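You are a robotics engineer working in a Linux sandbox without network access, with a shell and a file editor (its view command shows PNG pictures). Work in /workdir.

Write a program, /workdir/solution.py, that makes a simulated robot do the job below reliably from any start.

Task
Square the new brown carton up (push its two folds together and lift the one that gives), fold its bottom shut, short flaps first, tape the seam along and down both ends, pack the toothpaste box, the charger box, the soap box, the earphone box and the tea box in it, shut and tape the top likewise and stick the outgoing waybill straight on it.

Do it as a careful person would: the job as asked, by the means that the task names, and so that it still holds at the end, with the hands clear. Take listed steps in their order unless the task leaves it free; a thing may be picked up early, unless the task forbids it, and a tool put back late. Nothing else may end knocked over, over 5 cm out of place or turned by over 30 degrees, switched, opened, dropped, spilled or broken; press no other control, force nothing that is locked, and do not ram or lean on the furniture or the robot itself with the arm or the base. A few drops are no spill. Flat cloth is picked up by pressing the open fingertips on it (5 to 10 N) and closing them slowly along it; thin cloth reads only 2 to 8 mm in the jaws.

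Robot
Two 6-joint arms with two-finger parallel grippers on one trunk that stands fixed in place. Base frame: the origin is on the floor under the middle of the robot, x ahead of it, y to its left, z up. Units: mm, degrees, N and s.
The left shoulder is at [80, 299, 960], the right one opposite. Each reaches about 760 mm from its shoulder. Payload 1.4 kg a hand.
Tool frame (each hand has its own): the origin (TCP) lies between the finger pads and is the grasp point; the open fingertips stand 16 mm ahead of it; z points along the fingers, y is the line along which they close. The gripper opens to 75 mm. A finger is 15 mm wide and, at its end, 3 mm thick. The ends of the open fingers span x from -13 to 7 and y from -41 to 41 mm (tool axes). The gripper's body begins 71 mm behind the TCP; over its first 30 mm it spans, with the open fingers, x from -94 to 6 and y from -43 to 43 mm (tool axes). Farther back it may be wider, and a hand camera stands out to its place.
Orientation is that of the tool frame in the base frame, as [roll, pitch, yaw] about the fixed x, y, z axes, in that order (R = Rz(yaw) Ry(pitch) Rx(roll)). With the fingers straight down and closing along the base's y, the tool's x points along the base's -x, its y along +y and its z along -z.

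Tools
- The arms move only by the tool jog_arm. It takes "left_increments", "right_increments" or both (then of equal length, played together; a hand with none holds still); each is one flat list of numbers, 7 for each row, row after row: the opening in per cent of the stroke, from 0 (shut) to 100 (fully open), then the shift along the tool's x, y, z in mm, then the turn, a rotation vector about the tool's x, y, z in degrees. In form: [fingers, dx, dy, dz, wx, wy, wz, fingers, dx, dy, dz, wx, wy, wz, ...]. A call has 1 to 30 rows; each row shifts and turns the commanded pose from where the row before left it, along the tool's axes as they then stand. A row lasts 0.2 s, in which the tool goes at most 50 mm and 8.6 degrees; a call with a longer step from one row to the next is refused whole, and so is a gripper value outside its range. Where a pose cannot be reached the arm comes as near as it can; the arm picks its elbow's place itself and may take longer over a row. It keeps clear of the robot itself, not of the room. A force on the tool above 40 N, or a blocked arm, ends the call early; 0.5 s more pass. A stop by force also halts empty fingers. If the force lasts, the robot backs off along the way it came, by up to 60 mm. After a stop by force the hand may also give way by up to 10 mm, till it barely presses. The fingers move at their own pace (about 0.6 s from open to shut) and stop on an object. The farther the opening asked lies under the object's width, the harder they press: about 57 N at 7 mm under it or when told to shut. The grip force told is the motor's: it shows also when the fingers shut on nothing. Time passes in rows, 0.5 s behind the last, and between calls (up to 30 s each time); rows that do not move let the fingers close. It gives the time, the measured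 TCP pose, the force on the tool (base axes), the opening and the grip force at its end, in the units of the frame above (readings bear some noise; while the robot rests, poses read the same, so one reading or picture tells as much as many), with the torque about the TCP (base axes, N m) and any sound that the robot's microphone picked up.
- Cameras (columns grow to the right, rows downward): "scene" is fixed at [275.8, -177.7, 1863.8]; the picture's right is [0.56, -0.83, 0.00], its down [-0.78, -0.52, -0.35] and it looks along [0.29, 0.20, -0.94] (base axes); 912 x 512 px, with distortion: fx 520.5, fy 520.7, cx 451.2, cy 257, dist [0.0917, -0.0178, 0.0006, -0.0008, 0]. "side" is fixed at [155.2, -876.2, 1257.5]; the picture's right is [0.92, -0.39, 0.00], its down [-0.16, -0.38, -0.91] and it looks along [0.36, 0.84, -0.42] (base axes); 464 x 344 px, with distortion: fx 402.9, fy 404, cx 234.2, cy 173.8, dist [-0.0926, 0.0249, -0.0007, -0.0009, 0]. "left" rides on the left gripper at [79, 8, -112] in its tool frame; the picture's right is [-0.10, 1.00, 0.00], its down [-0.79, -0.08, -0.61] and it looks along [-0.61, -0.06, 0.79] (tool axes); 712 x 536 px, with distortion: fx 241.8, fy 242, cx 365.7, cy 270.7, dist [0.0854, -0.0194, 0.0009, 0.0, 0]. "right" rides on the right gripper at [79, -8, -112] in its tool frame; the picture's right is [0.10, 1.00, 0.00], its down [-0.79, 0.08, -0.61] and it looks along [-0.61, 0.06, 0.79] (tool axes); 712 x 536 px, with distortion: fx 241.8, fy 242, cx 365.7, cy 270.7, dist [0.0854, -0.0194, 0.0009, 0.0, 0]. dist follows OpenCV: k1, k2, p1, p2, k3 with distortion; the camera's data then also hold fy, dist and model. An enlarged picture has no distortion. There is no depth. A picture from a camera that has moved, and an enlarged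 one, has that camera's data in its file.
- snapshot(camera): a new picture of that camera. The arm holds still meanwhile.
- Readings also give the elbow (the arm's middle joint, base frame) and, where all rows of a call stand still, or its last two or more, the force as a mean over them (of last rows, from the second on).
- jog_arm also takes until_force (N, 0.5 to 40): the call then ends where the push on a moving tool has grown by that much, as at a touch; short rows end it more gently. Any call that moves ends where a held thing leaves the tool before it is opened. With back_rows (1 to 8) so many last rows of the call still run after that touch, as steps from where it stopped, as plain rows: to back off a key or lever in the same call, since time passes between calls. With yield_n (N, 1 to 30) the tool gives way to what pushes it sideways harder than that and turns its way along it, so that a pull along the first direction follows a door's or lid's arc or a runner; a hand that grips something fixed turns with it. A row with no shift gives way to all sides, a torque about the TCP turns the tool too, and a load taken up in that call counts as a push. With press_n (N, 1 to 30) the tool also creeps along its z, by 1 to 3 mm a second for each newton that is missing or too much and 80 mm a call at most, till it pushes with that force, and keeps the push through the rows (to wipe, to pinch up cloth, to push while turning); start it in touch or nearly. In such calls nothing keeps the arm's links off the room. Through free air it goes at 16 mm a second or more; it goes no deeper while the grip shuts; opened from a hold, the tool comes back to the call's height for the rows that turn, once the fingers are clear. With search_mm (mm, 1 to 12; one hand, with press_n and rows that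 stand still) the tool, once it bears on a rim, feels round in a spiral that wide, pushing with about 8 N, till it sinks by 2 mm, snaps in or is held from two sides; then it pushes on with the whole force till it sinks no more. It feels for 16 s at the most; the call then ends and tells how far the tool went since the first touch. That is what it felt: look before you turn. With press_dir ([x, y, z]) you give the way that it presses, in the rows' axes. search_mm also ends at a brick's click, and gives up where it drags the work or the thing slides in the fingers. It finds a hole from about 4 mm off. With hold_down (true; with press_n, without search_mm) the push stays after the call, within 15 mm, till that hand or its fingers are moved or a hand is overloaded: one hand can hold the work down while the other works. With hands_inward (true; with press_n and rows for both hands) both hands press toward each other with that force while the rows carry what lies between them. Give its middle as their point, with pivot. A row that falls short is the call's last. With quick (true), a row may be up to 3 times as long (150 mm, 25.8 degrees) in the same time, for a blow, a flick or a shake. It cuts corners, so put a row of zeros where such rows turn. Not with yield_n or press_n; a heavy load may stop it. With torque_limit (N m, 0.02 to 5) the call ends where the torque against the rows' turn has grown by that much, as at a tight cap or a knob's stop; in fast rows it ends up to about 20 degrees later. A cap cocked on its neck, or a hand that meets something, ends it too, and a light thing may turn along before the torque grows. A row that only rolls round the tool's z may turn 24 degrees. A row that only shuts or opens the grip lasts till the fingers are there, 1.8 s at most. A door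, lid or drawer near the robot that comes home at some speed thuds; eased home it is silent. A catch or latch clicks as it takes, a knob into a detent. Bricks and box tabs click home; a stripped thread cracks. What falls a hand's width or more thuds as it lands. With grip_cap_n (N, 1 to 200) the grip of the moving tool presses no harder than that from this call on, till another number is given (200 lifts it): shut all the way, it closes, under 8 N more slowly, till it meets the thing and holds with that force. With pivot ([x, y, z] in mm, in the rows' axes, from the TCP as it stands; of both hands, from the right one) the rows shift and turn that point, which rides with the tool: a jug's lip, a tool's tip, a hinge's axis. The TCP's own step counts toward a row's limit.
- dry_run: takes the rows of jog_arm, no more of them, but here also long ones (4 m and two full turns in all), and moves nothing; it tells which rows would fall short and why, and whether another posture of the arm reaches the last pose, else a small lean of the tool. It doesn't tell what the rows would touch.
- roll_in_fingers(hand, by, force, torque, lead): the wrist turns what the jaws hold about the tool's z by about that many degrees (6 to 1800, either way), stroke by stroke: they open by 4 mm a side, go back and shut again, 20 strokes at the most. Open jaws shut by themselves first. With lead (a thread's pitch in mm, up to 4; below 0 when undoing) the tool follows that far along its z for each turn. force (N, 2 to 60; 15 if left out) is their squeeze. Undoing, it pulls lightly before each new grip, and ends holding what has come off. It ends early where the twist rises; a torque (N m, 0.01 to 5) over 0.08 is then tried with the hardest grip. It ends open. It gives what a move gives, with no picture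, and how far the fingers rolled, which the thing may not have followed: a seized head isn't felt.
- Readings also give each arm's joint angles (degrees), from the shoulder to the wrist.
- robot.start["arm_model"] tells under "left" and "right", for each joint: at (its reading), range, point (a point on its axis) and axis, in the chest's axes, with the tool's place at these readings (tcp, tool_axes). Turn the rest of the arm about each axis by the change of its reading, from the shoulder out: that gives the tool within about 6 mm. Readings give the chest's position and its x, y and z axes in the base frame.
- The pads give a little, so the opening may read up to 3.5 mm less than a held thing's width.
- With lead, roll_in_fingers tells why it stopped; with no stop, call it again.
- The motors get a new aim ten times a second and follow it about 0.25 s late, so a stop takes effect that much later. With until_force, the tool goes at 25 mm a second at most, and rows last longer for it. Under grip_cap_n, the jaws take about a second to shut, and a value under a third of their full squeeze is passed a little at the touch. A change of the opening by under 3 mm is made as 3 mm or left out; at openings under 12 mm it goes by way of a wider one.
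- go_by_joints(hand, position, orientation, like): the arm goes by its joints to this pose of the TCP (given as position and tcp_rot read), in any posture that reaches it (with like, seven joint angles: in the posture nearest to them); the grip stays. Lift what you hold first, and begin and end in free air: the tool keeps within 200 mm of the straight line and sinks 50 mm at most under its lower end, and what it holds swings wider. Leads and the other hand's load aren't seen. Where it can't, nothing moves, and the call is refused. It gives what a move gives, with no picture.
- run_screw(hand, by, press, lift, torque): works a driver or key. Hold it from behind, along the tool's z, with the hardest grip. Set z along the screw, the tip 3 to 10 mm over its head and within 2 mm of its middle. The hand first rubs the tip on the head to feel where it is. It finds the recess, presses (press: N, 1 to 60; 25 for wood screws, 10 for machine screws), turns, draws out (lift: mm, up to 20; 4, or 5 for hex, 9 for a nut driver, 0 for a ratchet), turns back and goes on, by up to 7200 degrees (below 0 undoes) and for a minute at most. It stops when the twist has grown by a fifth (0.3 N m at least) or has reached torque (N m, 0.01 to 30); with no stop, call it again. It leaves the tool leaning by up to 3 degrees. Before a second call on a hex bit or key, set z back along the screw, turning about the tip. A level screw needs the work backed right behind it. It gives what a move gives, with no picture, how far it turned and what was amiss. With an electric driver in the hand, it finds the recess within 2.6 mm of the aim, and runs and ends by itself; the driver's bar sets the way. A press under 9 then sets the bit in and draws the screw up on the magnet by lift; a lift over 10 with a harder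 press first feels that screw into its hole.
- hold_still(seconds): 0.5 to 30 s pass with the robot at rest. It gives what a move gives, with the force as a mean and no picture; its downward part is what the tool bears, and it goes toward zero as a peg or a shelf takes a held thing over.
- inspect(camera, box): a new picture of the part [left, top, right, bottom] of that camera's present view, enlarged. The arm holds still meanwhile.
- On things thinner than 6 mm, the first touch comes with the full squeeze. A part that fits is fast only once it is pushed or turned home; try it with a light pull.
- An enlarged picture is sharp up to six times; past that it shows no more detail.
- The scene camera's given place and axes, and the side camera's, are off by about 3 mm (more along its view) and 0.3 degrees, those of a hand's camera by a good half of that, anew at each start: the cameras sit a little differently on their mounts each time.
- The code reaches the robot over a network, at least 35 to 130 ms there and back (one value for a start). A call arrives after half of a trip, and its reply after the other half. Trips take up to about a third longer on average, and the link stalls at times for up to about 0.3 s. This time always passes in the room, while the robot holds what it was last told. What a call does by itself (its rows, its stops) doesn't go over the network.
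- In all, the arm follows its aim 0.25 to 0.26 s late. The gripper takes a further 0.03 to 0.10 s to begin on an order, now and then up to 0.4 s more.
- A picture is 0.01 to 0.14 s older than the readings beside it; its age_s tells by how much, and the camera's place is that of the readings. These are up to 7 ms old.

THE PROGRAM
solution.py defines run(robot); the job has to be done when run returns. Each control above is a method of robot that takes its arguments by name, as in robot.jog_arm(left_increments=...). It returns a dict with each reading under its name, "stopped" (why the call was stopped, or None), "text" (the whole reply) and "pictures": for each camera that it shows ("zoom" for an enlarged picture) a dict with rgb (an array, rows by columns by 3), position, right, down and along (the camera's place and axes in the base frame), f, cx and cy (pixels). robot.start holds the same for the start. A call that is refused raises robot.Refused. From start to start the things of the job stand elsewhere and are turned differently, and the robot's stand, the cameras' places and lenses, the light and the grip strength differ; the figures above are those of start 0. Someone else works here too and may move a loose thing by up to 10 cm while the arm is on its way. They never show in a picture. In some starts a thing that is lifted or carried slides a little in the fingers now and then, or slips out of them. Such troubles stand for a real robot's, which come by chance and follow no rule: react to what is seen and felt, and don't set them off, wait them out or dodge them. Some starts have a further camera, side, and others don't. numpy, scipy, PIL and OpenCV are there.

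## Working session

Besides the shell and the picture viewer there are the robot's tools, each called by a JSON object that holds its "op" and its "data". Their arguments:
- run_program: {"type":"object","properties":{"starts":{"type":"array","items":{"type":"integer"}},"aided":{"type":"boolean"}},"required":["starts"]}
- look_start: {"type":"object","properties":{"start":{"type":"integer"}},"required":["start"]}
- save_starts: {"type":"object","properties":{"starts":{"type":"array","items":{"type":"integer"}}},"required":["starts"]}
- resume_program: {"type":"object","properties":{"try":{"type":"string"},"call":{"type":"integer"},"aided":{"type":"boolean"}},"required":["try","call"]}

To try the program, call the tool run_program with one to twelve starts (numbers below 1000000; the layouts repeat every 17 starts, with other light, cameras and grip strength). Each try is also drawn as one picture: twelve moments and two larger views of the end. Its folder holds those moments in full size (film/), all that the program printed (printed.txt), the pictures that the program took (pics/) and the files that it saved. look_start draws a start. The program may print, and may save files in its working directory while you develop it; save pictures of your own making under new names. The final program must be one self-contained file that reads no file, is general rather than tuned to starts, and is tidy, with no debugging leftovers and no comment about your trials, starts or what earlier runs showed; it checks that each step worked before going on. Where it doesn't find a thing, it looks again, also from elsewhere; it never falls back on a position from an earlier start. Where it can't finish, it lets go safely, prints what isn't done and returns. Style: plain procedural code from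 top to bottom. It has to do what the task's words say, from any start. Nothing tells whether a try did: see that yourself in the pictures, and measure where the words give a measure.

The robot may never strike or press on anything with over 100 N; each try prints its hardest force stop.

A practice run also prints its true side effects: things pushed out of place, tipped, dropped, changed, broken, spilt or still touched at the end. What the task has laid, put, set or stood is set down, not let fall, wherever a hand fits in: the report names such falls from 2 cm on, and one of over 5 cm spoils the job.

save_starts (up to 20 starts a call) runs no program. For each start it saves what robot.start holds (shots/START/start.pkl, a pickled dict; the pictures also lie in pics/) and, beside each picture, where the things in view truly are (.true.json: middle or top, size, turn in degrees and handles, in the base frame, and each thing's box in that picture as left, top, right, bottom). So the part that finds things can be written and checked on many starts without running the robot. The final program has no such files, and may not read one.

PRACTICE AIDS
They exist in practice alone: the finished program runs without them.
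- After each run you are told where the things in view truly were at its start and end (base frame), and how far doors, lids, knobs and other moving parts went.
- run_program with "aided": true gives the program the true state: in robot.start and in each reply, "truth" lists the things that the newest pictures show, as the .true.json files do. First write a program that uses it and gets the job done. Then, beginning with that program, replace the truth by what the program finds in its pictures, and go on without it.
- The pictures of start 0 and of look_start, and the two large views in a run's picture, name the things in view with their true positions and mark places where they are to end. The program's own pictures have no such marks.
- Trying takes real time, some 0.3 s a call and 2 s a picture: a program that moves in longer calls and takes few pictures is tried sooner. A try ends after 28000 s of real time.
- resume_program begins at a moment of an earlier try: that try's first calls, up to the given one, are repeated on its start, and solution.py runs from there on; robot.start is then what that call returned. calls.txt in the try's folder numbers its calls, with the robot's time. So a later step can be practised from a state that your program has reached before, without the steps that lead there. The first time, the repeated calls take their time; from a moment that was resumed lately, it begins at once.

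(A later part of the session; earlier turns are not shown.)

```bash
cd /workdir && wc -l src/*.py && cat src/l_label.py && cat src/m_run.py
```

```text
   108 src/a_base.py
   414 src/b_arm.py
    81 src/c_carton.py
    94 src/c_room.py
   160 src/d_see.py
   363 src/e_find.py
   293 src/g_open.py
   224 src/h_flaps.py
   129 src/i_pick.py
   182 src/j_tape.py
   166 src/k_pack.py
   164 src/l_label.py
    87 src/m_run.py
  2465 total


# ---------------------------------------------------------------- the waybill
# Its frame lies in its middle: x points from the end that overhangs the feeder to the other one.

PINCH = np.array([-33.0, 0, 0])
FREE_LENGTH = 80.0
LAYING_DIP = 35


def label_site():
    return np.array([max(410, STATE['front'] + 125), 40, 47])


def label_place():
    """On the far long flap, beside the seam, as the card shows."""
    return STATE['carton']['pose'] @ shift(0, -38, LID)


def label_grip(skew, flip):
    return placed(PINCH - min(skew / 2.3, 20) * Y, rot(Z, skew) @ axes(X, flip * Z), TIP)


def raised(T, dip, up, ahead=0, roll=0):
    """The label with its pinched end raised and shifted from T, and its free end dipping."""
    return T @ placed(PINCH + [ahead, 0, up], rot(X, roll) @ rot(Y, dip), PINCH)


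def see_label(view, T, leeway):
    """Shifts and turns the label's pose until it fits the white patch that is seen there; None if none does."""
    def sheet(values):
        return pose(T[:3, 3] + values[:3], rot(Z, values[3]) @ T[:3, :3])

    red, blue, light = tint(view)
    scale = view['lens'][0, 0] / np.linalg.norm(view_pose(view)[:3, 3] - T[:3, 3])
    white = (np.hypot(red - 0.14, blue - 0.08) < 0.11) & (light > -0.3)
    size = int(4 * scale) + 1
    for patch in patches(grow(grow(grow(white, size), -2 * size), size), 700 * scale ** 2)[:3]:
        hull = cv2.fillConvexPoly(np.zeros(white.shape, 'u1'), cv2.convexHull(cv2.findNonZero(patch.astype('u1'))), 1) > 0
        border = np.argwhere(patch & ~grow(hull, -2))[:, ::-1]
        seen = [(view, sight_lines(view, np.random.default_rng(0).permutation(border)[:200]))]
        values, gaps = fit(lambda p: ray_gaps(seen, [(sheet(p)[:3, 3], sheet(p)[:3, :3], np.array([47, 30, 0]))]), np.zeros(4), leeway, (15, 5, 1.5))
        debug('  label', values.round(1), round(np.mean(np.abs(gaps) < 2), 2))
        if np.mean(np.abs(gaps) < 2) > 0.6:
            return sheet(values)
    return None


def take_label():
    """Pinches the overhanging end and peels the label off the feeder. Gives the grip, in the label's frame, and where to aim it."""
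    options = [(skew, flip, dip, roll) for skew in range(-15, 61, 15) for flip in (1, -1) for dip in range(15, 66, 5) for roll in range(-40, 21, 10)]
    laying = rate('right', [[raised(label_place(), LAYING_DIP, up) @ label_grip(*o[:2]) for up in (8, 70)] for o in options], surroundings(), 10)
    cost = np.array([abs(skew) / 6 + dip / 10 + abs(roll) / 4 for skew, _, dip, roll in options])

    def stations(T, skew, flip, dip, roll):
        """The hand before the pinch, in it, and as it peels."""
        back = [pose(-far * T[:3, :3] @ rot(Z, skew) @ X) for far in (35, 30, 0, 0, 0)]
        return [B @ raised(T, dip, *at, roll) @ label_grip(skew, flip) for B, at in zip(back, ((35, 0), (5, 0), (5, 0), (25, -2), (55, 5)))]

    for _ in range(4):
        find_thing('feeder', 'right')
        T = THINGS['feeder'] @ shift(-36, 0, 75)
        taking = rate('right', [stations(T, *option) for option in options], surroundings('feeder'), 34)
        option = choose('pinch the label', options, 10 * np.minimum(taking, 3) + np.minimum(np.minimum(taking, laying), 12) + 12 - cost)
        grip = label_grip(*option[:2])
        travel('right', stations(T, *option)[0], surroundings(), 45)
        settle('right')
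        T = see_label(look('right', T[:3, 3], 90), T, [15, 15, 10, 5])
        if T is None:
            continue
        way = stations(T, *option)
        for station in way[1:3]:
            follow(8, right=station)
            settle('right')
        fingers(5, right=0)
        relax('right')
        follow(6, right=way[3:] + [lifted('right', 50, way[-1])])
        ARM['right']['held'] = np.array([(*xf(inv(grip), [x, y, 0]), 16) for x in (-15, 10, 35) for y in (-15, 15)])
        aim = hang_label(grip)
        if aim is not None:
            return grip, aim
        ARM['right']['held'] = None
    fail('the waybill does not come off the feeder')


def hang_label(grip):
    """Brings the label over its place and turns it straight. Gives that place as the arm has to aim at it, or None if no label is seen."""
    aim = label_place()
    hanging = raised(aim, LAYING_DIP + 8, 75, 18)
    travel('right', raised(aim, LAYING_DIP, 75, 18) @ grip, surroundings())
    if carton_moved():
        return hang_label(grip)
    for attempt in range(3):
        settle('right')
        T = see_label(look('scene', hanging[:3, 3], 130), hanging, [15, 15, 5, 8])
        if T is None:
            return aim if attempt else None
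        if np.linalg.norm((T - hanging)[:2, 3]) < 4 and abs(wrap(heading(T[:3, 0]) - heading(hanging[:3, 0]))) < 1:
            break
        aim = blend(aim, hanging @ inv(T) @ aim, 0.8)
        follow(6, 2, right=raised(aim, LAYING_DIP, 75, 18) @ grip)
    return aim


def label_presser(ends, right_pose):
    """Gives the left hand's station for a point over the label, in the rotation that suits this stretch of it."""
    P = label_place()
    turns = [lean(heading(-P[:3, 0]) + aside, tilt, spin) for aside in range(0, 121, 10) for tilt in range(10, 46, 5) for spin in (-90, 90)]
    scores = rate('left', [[placed(xf(P, [x, y, up]), turn, TIP) for x in ends for y in (-24, 24) for up in (0, 30)] for turn in turns],
                  surroundings('carton'), 0, None, as_obstacle('right', posture('right', right_pose), 10))
    turn = choose('press on the label', turns, overall(scores) + 20 * np.abs([P[:3, 1] @ turn[:, 0] for turn in turns]))
    return lambda x, y, up, force=np.zeros(3): (placed(xf(P, [x, y, up]), turn, TIP), force)


def lay_label():
    """Lays the label down from its free end, pins it with the left hand and draws the right fingers out."""
    if STATE['labelled']:
        return
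    grip, aim = take_label()
    low, along = raised(aim, LAYING_DIP, 8) @ grip, label_place()[:3, 0]
    left = label_presser((45, 4), low)
    ARM['right']['held'] = None
    for up in (50, 36, 22, 10):
        follow(5, right=raised(aim, LAYING_DIP, up, FREE_LENGTH - 1 - np.sqrt(FREE_LENGTH ** 2 - up ** 2)) @ grip)
        settle('right', within=2.5 if up > 20 else 8)
    STATE['labelled'] = True
    travel('left', left(38, 0, 30)[0], surroundings(), 0)
    settle('left')
    for x in (38, 22, 6):
        follow(8, left=[ARM['left']['aim'], lifted('left', 8), left(x, 0, 8), left(x, 0, 0), left(x, 0, 0, -10 * Z)])
    relax('right')
    follow(4, openings={'right': 16}, right=[shift(z=4) @ low] * 4 + [pose(8 * Z - 35 * along) @ low, pose(30 * Z - 60 * along) @ low])
    follow(12, left=[ARM['left']['aim'], lifted('left', 50)])
    withdraw()


def find_label():
    for _ in range(3):
        T = see_label(look('scene', label_place()[:3, 3], 130), label_place(), [15, 15, 1, 8])
        if T is not None:
            return T
    return fail('the waybill is not seen on the carton')


def rub_label():
    """Wipes the label on in short strokes, so that a fingertip which sticks cannot drag the carton. The right hand holds that."""
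    P = label_place()
    along = P[:3, 0]
    aside = xf(inv(P), find_label()[:3, 3])
    holds_at = [placed(xf(P, [-92, 0, 0]), lean(heading(along) + towards, tilt), TIP) for towards in range(-45, 46, 15) for tilt in (40, 50, 60)]
    holding = choose('hold the carton', holds_at, overall(rate('right', [[T, shift(z=30) @ T] for T in holds_at], surroundings('carton'), 0))
                     + 10 * (np.array(holds_at)[:, :3, 2] @ along))
    left = label_presser((45, -48), holding)
    bring({'left': left(43, 0, 30)[0], 'right': shift(z=30) @ holding}, 0)
    follow(8, right=[holding, (holding, -12 * Z)])
    for y in aside[1] + np.array([0, -12, 12, -23, 23]):
        for x in aside[0] + np.array([43, 13, -17]):
            follow(10, left=[ARM['left']['aim'], lifted('left', 10), left(x, y, 10), left(x, y, 0), left(x, y, 0, -6 * Z),
                             left(x - 31, y, 0, -4 * along - 5.5 * Z)], right=[(holding, -12 * Z)] * 5 + [(holding, 4 * along - 12 * Z)])
            report('stroke')
    follow(12, left=[ARM['left']['aim'], lifted('left', 50)], right=[holding, lifted('right', 50, holding)])
    withdraw()
    if abs(wrap(heading(find_label()[:3, 0]) - seam_heading(STATE['carton']))) > 5:
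        fail('the waybill does not lie straight on the carton')


# ---------------------------------------------------------------- the job

def recover():
    """Frees both hands after a trouble. What they still hold goes back where it was taken; what they lost lies somewhere below."""
    for hand in HANDS:
        if ARM[hand]['load'] and not holds(hand, ARM[hand]['load'][0]):
            name, _, grip = ARM[hand]['load']
            T = where(hand) @ inv(grip)
            if name not in BOXES or not is_upright(STATE['carton']) or apart([block(T[:3, 3], 0, [1, 1, 1])], [footprint(STATE['carton'])]) > 0:
                THINGS[name] = pose([*T[:2, 3], TABLE], rot(Z, heading(T[:3, 0])))
            ARM[hand].update(held=None, load=None, weight=[])
        with suppress(RuntimeError):
            back_off(hand)
    for hand in sorted(HANDS, key=lambda hand: bool(ARM[hand]['load'])):
        if ARM[hand]['load']:
            put(hand, *ARM[hand]['load'])
        ARM[hand].update(held=None, point=TIP)
        with suppress(RuntimeError):
            park(hand)


def attempt(step, *arguments):
    """Does a step; after a trouble, frees the hands, finds the carton again and starts the step anew."""
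    for retries in range(4):
        STATE['retries'] = retries
        try:
            if retries:
                recover()
                if 'carton' in STATE:
                    withdraw((), 8)
            step(*arguments)
            return
        except (RuntimeError, STATE['robot'].Refused) as trouble:
            debug('again:', trouble)
            last = trouble
    raise last


def lay_gun_ready():
    STATE.setdefault('home', THINGS['gun'])
    STATE['stand'] = gun_stand()
    move_gun(STATE['stand'])
    park('right')


def put_gun_back():
    move_carton(label_site(), 80, 30)
    move_gun(STATE['home'])


STEPS = (('find the things', survey),
         ('lay the tape gun ready', lay_gun_ready),
         ('make room for the carton', clear_room),
         ('square the carton up', square_up),
         ('stand it bottom up', stand_up, 14),
         ('fold the left bottom flap', fold_left_flap),
         ('fold the right bottom flap', fold_right_flap, False),
         ('fold the long bottom flaps', fold_long_flaps),
         ('tape the bottom', tape_seam),
         ('lay the carton on its side', lay_on_side),
         ('stand it on its bottom', stand_up, 0),
         *((f'pack the {name}', pack_box, name) for name in SLOTS),
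         ('fold the left top flap', fold_left_flap),
         ('fold the right top flap', fold_right_flap, True),
         ('fold the long top flaps', fold_long_flaps),
         ('tape the top', tape_seam),
         ('put the tape gun back', put_gun_back),
         ('lay the waybill on', lay_label),
         ('rub the waybill down', rub_label))


def run(robot, first=0):
    if not first:
        begin(robot)
    for k, (name, *step) in list(enumerate(STEPS))[first:]:
        debug('STEP', k, name)
        try:
            attempt(*step)
        except (RuntimeError, robot.Refused) as trouble:
            with suppress(RuntimeError, robot.Refused):
                recover()
            print(f'Stopped: {trouble}. Not done:', '; '.join(name for name, *_ in STEPS[k:]))
            return
        save(f's{k + 1}')
    print('Done.')
```

```bash
cd /workdir && cat dg.py && python dg.py 123 62 75 76
```

```text
import sys,glob,re
for d in sorted(glob.glob('runs/%s_start*'%sys.argv[1])):
    if len(sys.argv)>2 and d.split('start')[1] not in sys.argv[2:]:continue
    step='';out=[];last=None;n=0
    for i,l in enumerate(open(d+'/log.txt')):
        if l.startswith('STEP'):step=l.split()[1]
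        if l.startswith(('again','cut short','Stopped','Traceback')):
            t=l.strip().split('Not done')[0][:150]
            if (step,t)==last:n+=1;continue
            if n:out[-1]+=f' x{n+1}'
            n=0;last=(step,t);out.append(f'  [{step}] L{i+1} {t}')
    print(d);print('\n'.join(out))
runs/123_start62
  [0] L7 again: the charger box is not to be seen
  [12] L253 again pick
  [20] L480 again: the carton does not slide x4
  [20] L562 Stopped: the carton does not slide. 
runs/123_start75
  [14] L275 again pick x2
  [22] L464 again: the waybill is not seen on the carton x4
  [22] L483 Stopped: the waybill is not seen on the carton. 
runs/123_start76
  [21] L434 again: no room to pinch the label x4
  [21] L465 Stopped: no room to pinch the label. 
```

```bash
cd /workdir && cat src/a_base.py src/b_arm.py
```

```text
"""Squares up a carton, tapes its bottom, packs five boxes, tapes its top and labels it.

Units are mm, degrees and N. A pose is a 4 x 4 matrix in the base frame.
"""
from contextlib import suppress

import cv2
import numpy as np
from scipy.optimize import least_squares
from scipy.spatial.transform import Rotation

HANDS = ('left', 'right')
SIDE = {'left': 1.0, 'right': -1.0}
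X, Y, Z = np.eye(3)
STATE = {}
ARM = {}


# ---------------------------------------------------------------- geometry

def rot(axis, degrees):
    a = np.asarray(axis, float) / np.linalg.norm(axis)
    k = np.array([[0, -a[2], a[1]], [a[2], 0, -a[0]], [-a[1], a[0], 0]])
    return np.eye(3) + sin(degrees) * k + (1 - cos(degrees)) * k @ k


def sin(degrees):
    return np.sin(np.radians(degrees))


def cos(degrees):
    return np.cos(np.radians(degrees))


def wrap(degrees, period=360):
    return (degrees + period / 2) % period - period / 2


def heading(vector):
    return np.degrees(np.arctan2(vector[1], vector[0]))


def unit(vector):
    return vector / (np.linalg.norm(vector, axis=-1, keepdims=True) + 1e-12)


def pose(position, turn=np.eye(3)):
    T = np.eye(4)
    T[:3, :3], T[:3, 3] = turn, position
    return T


def shift(x=0.0, y=0.0, z=0.0):
    return pose([x, y, z])


def inv(T):
    return pose(-T[:3, :3].T @ T[:3, 3], T[:3, :3].T)


def xf(T, points):
    return np.asarray(points) @ T[:3, :3].T + T[:3, 3]


def to_vector(R):
    return np.degrees(Rotation.from_matrix(R).as_rotvec())


def from_vector(w):
    return Rotation.from_rotvec(np.radians(w)).as_matrix()


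def axes(z, y):
    """The rotation with this z axis whose y axis lies as near to y as it can."""
    z = unit(np.asarray(z, float))
    y = unit(y - z * (y @ z))
    return np.array([np.cross(y, z), y, z]).T


def lean(towards=0.0, tilt=0.0, spin=0.0):
    """Fingers tilted from straight down towards a heading, then spun about their own axis."""
    return rot(Z, towards) @ rot(Y, -tilt) @ np.diag([-1.0, 1, -1]) @ rot(Z, spin)


def placed(point, turn, at):
    """The pose with this rotation that brings its own point `at` to `point`."""
    return pose(np.asarray(point, float) - turn @ at, turn)


def blend(A, B, t, at=np.zeros(3)):
    turn = A[:3, :3] @ from_vector(to_vector(A[:3, :3].T @ B[:3, :3]) * t)
    return placed(xf(A, at) * (1 - t) + xf(B, at) * t, turn, at)


def rows_between(A, B, step, turn):
    angle = np.degrees(np.arccos(np.clip((np.sum(A[:3, :3] * B[:3, :3]) - 1) / 2, -1, 1)))
    return max(np.linalg.norm(B[:3, 3] - A[:3, 3]) / step, angle / turn)


def block(middle, yaw, size):
    """An obstacle: its middle, its axes and its half sizes."""
    return np.array(middle, float), rot(Z, yaw), np.array(size) / 2


def fail(why):
    raise RuntimeError(why)


# ---------------------------------------------------------------- the arms' model

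LOW = np.array([-148.0, -88, 28, -88, 2, -118])
HIGH = np.array([173.0, 118, 170, 88, 178, 118])
UPRIGHT = np.array([0.0, 0, 90, 0, 90, 0])
STIFFNESS = np.radians([80.0, 80, 80, 10, 10, 10])      # N m per degree
FRICTION = np.array([0.22, 0.78, 0.62, 0.72, 0.5, 0.4])  # degrees by which a joint trails
MOST_LAG = np.array([9.0, 9, 9, 15.5, 20, 20])          # degrees; much more, and the robot takes the arm for blocked
TIP = np.array([-3.0, 0, 16])


def joint_lines(hand):
    s, y = SIDE[hand], 300 * SIDE[hand]
    points = np.array([[60, y, 960], [80, y, 960], [80, y, 1224], [325, y, 1284], [399, y, 1284], [434.3, y, 1284]])
    lines = np.array([[0, 0, -s], [0, 1, 0], [0, 1, 0], [0, 1, 0], [0, 0, s], [-s, 0, 0]])
    cross = np.array([np.cross(a, np.eye(3)).T for a in lines])
    return points, lines, cross, pose([565.3, y, 1240], rot(Y, 90))


JOINTS = {hand: joint_lines(hand) for hand in HANDS}


def links(hand, q):
    """How each link has moved from the upright posture, and the tool's pose; q may be many."""
    points, _, cross, tool = JOINTS[hand]
    t = np.radians(np.asarray(q) - UPRIGHT)[..., None, None]
    M = np.zeros(t.shape[:-2] + (4, 4))
    M[..., :3, :3] = np.eye(3) + np.sin(t) * cross + (1 - np.cos(t)) * (cross @ cross)
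    M[..., :3, 3] = points - (M[..., :3, :3] @ points[:, :, None])[..., 0]
    M[..., 3, 3] = 1
    for j in range(1, 6):
        M[..., j, :, :] = M[..., j - 1, :, :] @ M[..., j, :, :]
    return M, M[..., 5, :, :] @ tool


def levers(hand, q):
    """The tool's pose, and a point on each joint's axis and its direction."""
    points, lines = JOINTS[hand][:2]
    M, T = links(hand, q)
    return T, (M[:, :3, :3] @ points[:, :, None])[..., 0] + M[:, :3, 3], (M[:, :3, :3] @ lines[:, :, None])[..., 0]


def torques(hand, q, loads):
    """Joint torques with which points of the tool exert these forces."""
    T, points, lines = levers(hand, q)
    return sum((np.sum(lines * np.cross(xf(T, at) - points, force), 1) / 1000 for force, at in loads), np.zeros(6))


def tool_pose(hand, q, errors=None):
    """Where the tool truly is at these joint readings, given the arm's calibrated errors."""
    errors = ARM[hand]['errors'] if errors is None else errors
    T, _, lines = levers(hand, q + errors[:6])
    return pose(T[:3, 3], from_vector(errors[6:9] @ lines[3:]) @ T[:3, :3])


def posture(hand, T):
    """The joint angles at which an ideal arm has its tool at T; T may be many. Out of reach, the elbow is straight."""
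    side, R = SIDE[hand], T[..., :3, :3]
    x, y, z = np.moveaxis(T[..., :3, 3] + R @ [-44, 0, -166.3] - [60, 300 * side, 960], -1, 0)
    swing = np.arctan2(y, x)[..., None]
    ahead = np.cos(swing) * R[..., 0, :] + np.sin(swing) * R[..., 1, :]
    across = np.cos(swing) * R[..., 1, :] - np.sin(swing) * R[..., 0, :]
    pitch = wrap(np.degrees(np.arctan2(-R[..., 2, 2], ahead[..., 2])) - 45) + 45
    out, up = np.hypot(x, y) - 20 - 74 * cos(pitch), z + 74 * sin(pitch)
    bend = np.degrees(np.arccos(np.clip((out ** 2 + up ** 2 - 264 ** 2 - 252.24 ** 2) / (2 * 264 * 252.24), -1, 1)))
    shoulder = np.degrees(np.arctan2(out, up) - np.arctan2(252.24 * sin(bend), 264 + 252.24 * cos(bend)))
    return np.stack([-side * np.degrees(swing[..., 0]), shoulder, bend + 13.76, pitch - shoulder - bend + 76.24,
                     90 + side * np.degrees(np.arcsin(np.clip(across[..., 2], -1, 1))),
                     -side * np.degrees(np.arctan2(across[..., 0], across[..., 1]))], -1)


def solve(hand, T):
    """The joint readings that truly bring the tool to T."""
    ideal = T
    for _ in range(3):
        q = posture(hand, ideal) - ARM[hand]['errors'][:6]
        ideal = pose(T[:3, 3], links(hand, q + ARM[hand]['errors'][:6])[1][:3, :3] @ tool_pose(hand, q)[:3, :3].T @ T[:3, :3])
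    return q


def margin(q):
    """How far the joints stay from their limits; q may be many."""
    return np.minimum(q - LOW, HIGH - q).min(-1)


def eased(hand, T, tip=TIP):
    """The pose T, with the fingers leaned away from the shoulder about their tips as far as the wrist needs; T may be many."""
    poses, angles = np.reshape(T, (-1, 4, 4)), np.arange(0, 25, 3)
    tips = poses[:, :3] @ np.r_[tip, 1]
    pivots = unit(np.cross(tips - JOINTS[hand][0][0], Z))
    tries = np.array([poses] * len(angles))
    tries[..., :3, :3] = [from_vector(pivots * angle) @ poses[:, :3, :3] for angle in angles]
    tries[..., :3, 3] = tips - tries[..., :3, :3] @ tip
    best = np.argmax(np.minimum(margin(posture(hand, tries)), 14) - angles[:, None] / 20, 0)
    return tries[best, np.arange(len(poses))].reshape(np.shape(T))


def lifted(hand, by, T=None):
    """The pose so far above T, or else above the hand's present aim."""
    return eased(hand, shift(z=by) @ (ARM[hand]['aim'] if T is None else T))


# ---------------------------------------------------------------- keeping clear

PLATFORM = [block([21, 0, 798], 0, [300, 900, 100]), block([6, 0, 813], 0, [300, 900, 100])]


def hand_balls(gap):
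    """Balls (x, y, z, radius in the tool frame) that fill the fingers, the gripper, its camera and the wrist."""
    balls = [(x, y, z, 22) for x in (-74, -44, -14) for y in (-24, 24) for z in (-92, -116)]
    balls += [(x, y, z, 9) for x in (-87, -1) for y in (-36, 36) for z in (-78, -96)]
    balls += [(79, 0, -118, 22), (50, 0, -122, 12), (20, 0, -126, 12), (-44, 0, -140, 38), (-44, 0, -170, 42)]
    for z in (12, 0, -14, -28, -44, -60):
        r = max(4, 1.5 + 0.13 * (16 - z))
        for x in np.arange(7 - r, r - 13 - 0.9 * (12 - z), -1.7 * r):
            balls += [(x, side * (gap / 2 + r - 2), z, r) for side in (-1, 1)]
    return np.array(balls, float)


def arm_balls(hand, q, gap, held=None):
    """For each posture the balls' middles, then their radii, and the leeway that the fingertips get."""
    M, T = links(hand, np.atleast_2d(q))
    tool = hand_balls(gap) if held is None else np.r_[hand_balls(gap), held]
    points = JOINTS[hand][0]
    parts = [(T, tool[:, :3]), (M[:, 3], points[4:5] + 64 * Z), (M[:, 2], np.linspace(points[2], points[3], 6)),
             (M[:, 1], np.linspace(points[1], points[2], 5)[2:4])]
    middles = np.concatenate([p @ F[:, :3, :3].transpose(0, 2, 1) + F[:, None, :3, 3] for F, p in parts], 1)
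    leeway = np.zeros(middles.shape[1])
    leeway[:len(hand_balls(gap))] = np.clip(34 - 0.45 * (16 - hand_balls(gap)[:, 2]), 0, None)
    return middles.astype('f4'), np.r_[tool[:, 3], 37, np.full(8, 42.0)], leeway


def as_obstacle(hand, q, gap, held=None):
    middles, radii, _ = arm_balls(hand, q, gap, held)
    keep = (radii > 11) | (np.arange(len(radii)) % 5 == 0)
    return middles[:, keep].reshape(-1, 3), np.tile(np.maximum(radii[keep], 10), len(middles))


def distances(points, blocks):
    far = np.full(points.shape[:2], 1e3, 'f4')
    for middle, turn, half in blocks:
        x, y, z = np.abs((points - np.float32(middle)) @ np.float32(turn)).transpose(2, 0, 1) - np.float32(half)[:, None, None]
        outside = np.sqrt(np.maximum(x, 0) ** 2 + np.maximum(y, 0) ** 2 + np.maximum(z, 0) ** 2)
        far = np.minimum(far, outside + np.minimum(np.maximum(np.maximum(x, y), z), 0))
    return far


def clearance(hand, q, blocks, gap, held=None, other=None, working=False):
    """For each posture, how far the arm and what it holds stay from the blocks and the other arm.

    At work the fingertips may come nearer, though not to the robot's own platform.
    """
    middles, radii, leeway = arm_balls(hand, q, gap, held)
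    far = distances(middles, blocks)
    if other is not None:
        squares = (middles ** 2).sum(2)[..., None] - 2 * middles @ other[0].T + (other[0] ** 2).sum(1)
        far = np.minimum(far, (np.sqrt(np.maximum(squares, 0)) - other[1]).min(2) - 15)
    if working:
        own = distances(middles, PLATFORM) - radii - 11
        return np.minimum(far - radii + leeway, np.maximum(own, own / 8)).min(1)
    return (far - radii).min(1)


def rate(hand, ways, blocks, gap, held=None, other=None):
    """For each way, a row of tool poses, the least of its joints' margin and its clearance."""
    q = posture(hand, np.array(ways))
    score = 1.5 * margin(q).min(1)
    for k in range(q.shape[1]):
        good = score > -3
        if good.any():
            score[good] = np.minimum(score[good], clearance(hand, q[good, k], blocks, gap, held, other, True))
    return score


def other_hand(hand):
    return HANDS[hand == 'left']


def other_arm(hand):
    other = other_hand(hand)
    return as_obstacle(other, joints(other), finger_gap(other), ARM[other]['held'])


def route(hand, start, end, blocks, gap, room=28):
    """Postures from start to end between which the joints can move evenly without touching anything."""
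    other, held = other_arm(hand), ARM[hand]['held']
    weights = np.array([7, 7, 6, 4, 3, 1.5])

    def far(q):
        return clearance(hand, q, blocks, gap, held, other)

    def length(step):
        return np.linalg.norm(step * weights, axis=-1)

    def free(a, b):
        q = np.linspace(a, b, int(length(b - a) / 15) + 2)
        need = np.minimum(ends[0] + 0.08 * length(q - start), ends[1] + 0.08 * length(q - end)) - 3
        return (far(q) >= np.minimum(room, need)).all()

    ends = far(np.array([start, end]))
    if free(start, end):
        return [start, end]
    chance = np.random.default_rng(1)
    t = chance.random((600, 1))
    vias = start * (1 - t) + end * t + chance.normal(size=(600, 6)) * chance.uniform(4, 35, (600, 1))
    vias = np.clip(vias, LOW + 5, HIGH - 5)
    vias = vias[far(vias) > room]
    outward, inward = [], []
    for via in vias[np.argsort(length(vias - start) + length(vias - end))][:200]:
        out, home = free(start, via), free(via, end)
        if out and home:
            return [start, via, end]
        outward += [via] * bool(out)
        inward += [via] * bool(home)
    for a in outward[:14]:
        for b in inward[:14]:
            if free(a, b):
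                return [start, a, b, end]
    return route(hand, start, end, blocks, gap, room / 2) if room > 10 else fail(f'no clear way for the {hand} arm')


# ---------------------------------------------------------------- moving

def note(reply):
    if 'left_position' in reply:
        STATE['reply'] = reply
    STATE['heard'] += [line for line in reply.get('text', '').split('\n') if line.startswith('heard')]
    return reply


def heard(sound, since):
    return any(sound in line for line in STATE['heard'][since:])


def reading(hand, reply=None):
    reply = reply or STATE['reply']
    return pose(reply[hand + '_position'], Rotation.from_euler('xyz', reply[hand + '_tcp_rot'], degrees=True).as_matrix())


def joints(hand):
    return posture(hand, reading(hand))


def where(hand):
    return tool_pose(hand, joints(hand))


def finger_gap(hand):
    return STATE['reply'][hand + '_finger_gap']


def take_stock(hand):
    """Makes the place where the arm stands its aim, as the robot does after a stop."""
    ARM[hand].update(sent=reading(hand), q=joints(hand), aim=where(hand), force=np.zeros(3), way=np.zeros(6), trim=np.zeros(6), lag=np.zeros(6))


def begin(robot):
    STATE.update({'robot': robot, 'heard': [], 'whole': {}, 'table colour': {}, 'scene error': np.zeros(6), 'retries': 0, 'otherwise': [], 'walls': [],
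                  'labelled': False})
    note(robot.start if 'left_position' in robot.start else robot.hold_still(seconds=0.5))
    for hand in HANDS:
        ARM[hand] = dict(errors=np.zeros(12), opening=100.0, point=TIP, weight=[], held=None, load=None)
        take_stock(hand)


def command(hand, q, force=np.zeros(3)):
    """The pose to ask of the soft arm so that it reaches q and exerts this force there, or as much of it as its joints allow."""
    arm = ARM[hand]
    arm['way'] = np.clip(arm['way'] + (q - arm['q']) / 0.15, -1, 1)
    arm['q'], arm['force'] = q, force
    beyond = torques(hand, q, arm['weight']) / STIFFNESS + FRICTION * arm['way'] + arm['trim']
    give = torques(hand, q, [(force, arm['point'])]) / STIFFNESS
    beyond += give * np.clip((MOST_LAG - np.sign(give) * (arm['lag'] + beyond)) / (np.abs(give) + 1e-6), 0.7, 1).min()
    beyond = np.clip(beyond, np.minimum(0, -MOST_LAG - arm['lag']), np.maximum(0, MOST_LAG - arm['lag']))
    return links(hand, np.clip(q + beyond, LOW + 0.5, HIGH - 0.5))[1]


def cut_short(hands, reply):
    """Takes stock after a call that ended early. That is a trouble, unless the hands fell only a little short of their aims."""
    short = max(np.linalg.norm(off_aim(hand)) for hand in hands)
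    debug('cut short:', round(short), reply['stopped'] or [line for line in reply['text'].split('\n') if 'out of reach' in line])
    for hand in hands:
        if not reply['stopped']:
            with suppress(STATE['robot'].Refused):
                note(STATE['robot'].go_by_joints(hand=hand, position=reply[hand + '_position'], orientation=reply[hand + '_tcp_rot']))
        take_stock(hand)
        if not reply['stopped']:
            ARM[hand]['sent'] = reading(hand, reply)
    if reply['stopped'] or short > 30:
        fail(reply['stopped'] or 'an arm does not get where it should')


def send(tracks, openings=None, **options):
    """Plays rows of commanded poses, for one hand or both."""
    last = {hand: ARM[hand]['sent'] for hand in tracks}
    rows = []
    for k in range(len(next(iter(tracks.values())))):
        parts = int(max(rows_between(last[hand], tracks[hand][k], 49, 8.4) for hand in tracks)) + 1
        rows += [{hand: blend(last[hand], tracks[hand][k], (i + 1) / parts) for hand in tracks} for i in range(parts)]
        last = rows[-1]
    for hand, opening in (openings or {}).items():
        ARM[hand]['opening'] = float(opening)
    for first in range(0, len(rows), 30):
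        increments = {hand + '_increments': [] for hand in tracks}
        for row in rows[first:first + 30]:
            for hand, T in row.items():
                step = inv(ARM[hand]['sent']) @ T
                increments[hand + '_increments'] += [ARM[hand]['opening'], *step[:3, 3].tolist(), *to_vector(step[:3, :3]).tolist()]
                ARM[hand]['sent'] = T
        reply = note(STATE['robot'].jog_arm(**increments, **options))
        if reply['stopped'] or 'out of reach' in reply['text']:
            return cut_short(list(tracks), reply)
    for hand in tracks:
        ARM[hand]['lag'] = ARM[hand]['q'] - joints(hand)


def follow(step=25, turn=6, openings=None, **ways):
    """Moves the hands together in straight lines through their stations: poses, or (pose, force to exert)."""
    ways = {hand: way if isinstance(way, list) else [way] for hand, way in ways.items()}
    tracks = {hand: [] for hand in ways}
    for k in range(max(map(len, ways.values()))):
        goals = {hand: way[min(k, len(way) - 1)] for hand, way in ways.items()}
        goals = {hand: goal if isinstance(goal, tuple) else (goal, np.zeros(3)) for hand, goal in goals.items()}
        rows = int(max(max(rows_between(ARM[hand]['aim'], T, step, turn), np.linalg.norm(force - ARM[hand]['force']) * 4 / step)
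                       for hand, (T, force) in goals.items())) + 1
        for hand, (T, force) in goals.items():
            arm = ARM[hand]
            before = arm['force']
            for t in np.arange(1, rows + 1) / rows:
                q = solve(hand, blend(arm['aim'], T, t, arm['point']))
                if margin(q) < -4:
                    for moved in ways:
                        take_stock(moved)
                    fail(f'the {hand} arm cannot reach {T[:3, 3].round()}')
                tracks[hand].append(command(hand, q, before * (1 - t) + np.asarray(force) * t))
            arm['aim'] = T
    send(tracks, openings)


def travel(hand, T, blocks, opening=None):
    """Takes the hand to T through free air, by a way that keeps clear of the blocks and the other arm."""
    arm = ARM[hand]
    end = solve(hand, T)
    if margin(end) < -1:
        fail(f'the {hand} arm cannot reach {T[:3, 3].round()}')
    gap = max(finger_gap(hand), 0.75 * (opening or 0))
    way, track = route(hand, arm['q'], end, blocks, gap), []
    pace = (38, 6.5) if arm['held'] is None else (28, 5)
    arm['trim'] = arm['trim'] * bool(arm['weight'])
    for a, b in zip(way, way[1:]):
        q = np.linspace(a, b, 21)
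        poses, care = links(hand, q)[1], 45 / np.clip(clearance(hand, q[1:], blocks, gap, arm['held']), 18, 45)
        rows = np.r_[0, np.cumsum(care * [rows_between(A, B, *pace) for A, B in zip(poses, poses[1:])])]
        track += [command(hand, a + (b - a) * t) for t in np.interp(np.linspace(0, rows[-1], int(rows[-1]) + 2)[1:], rows, np.linspace(0, 1, 21))]
    arm['aim'] = T
    send({hand: track}, None if opening is None else {hand: opening})


def fingers(rows=3, **openings):
    send({hand: [ARM[hand]['sent']] * rows for hand in openings}, openings)


def off_aim(hand):
    """How far the hand's working point stands from where it should."""
    arm = ARM[hand]
    return xf(where(hand), arm['point']) - xf(arm['aim'], arm['point'])


def trim(hand, against=None, gain=1.0, turning=True):
    """Learns from the readings how far the arm stays off its aim, except along what it presses against."""
    arm = ARM[hand]
    free = arm['aim'] if turning else shift(*-off_aim(hand)) @ where(hand)
    free = free if against is None else pose(against * (off_aim(hand) @ against)) @ free
    arm['trim'] = np.clip(arm['trim'] + gain * (solve(hand, free) - joints(hand)), -7, 7)


def relax(hand):
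    ARM[hand]['trim'] = np.zeros(6)


def settle(*hands, within=1.5):
    """Corrects the hands, in free air, until they stand where they should. A joint that has to turn back overcomes its friction anew."""
    for back_gain in (0.3, -0.5, -0.5, -0.5):
        off = [hand for hand in hands if np.linalg.norm(off_aim(hand)) > within]
        if not off:
            return
        for hand in off:
            arm = ARM[hand]
            error = solve(hand, arm['aim']) - joints(hand)
            way = np.where(np.abs(error) > 0.12, np.sign(error), arm['way'])
            trim(hand, gain=np.where(way * arm['way'] < 0, back_gain, 1))
            arm['way'] = way
        send({hand: [command(hand, ARM[hand]['q'], ARM[hand]['force'])] for hand in off})


def touch_down(**poses):
    """Lowers the hands towards these poses until their tips bear on something. Tells how much higher than expected that is."""
    follow(6, **{hand: shift(z=7) @ T for hand, T in poses.items()})
    free, found = {hand: STATE['reply'][hand + '_contact_force'][2] for hand in poses}, {}
    for height in np.arange(4, -18, -3):
        follow(4, **{hand: shift(z=height) @ T for hand, T in poses.items() if hand not in found})
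        for hand in set(poses) - set(found):
            if STATE['reply'][hand + '_contact_force'][2] > min(free[hand], 6) + 5.5:
                found[hand] = height + off_aim(hand)[2] + 1
        if len(found) == len(poses):
            debug('  touch', {hand: round(found[hand], 1) for hand in poses})
            return found
    return fail('the fingertips meet nothing')


def wait(seconds):
    note(STATE['robot'].hold_still(seconds=seconds))
```

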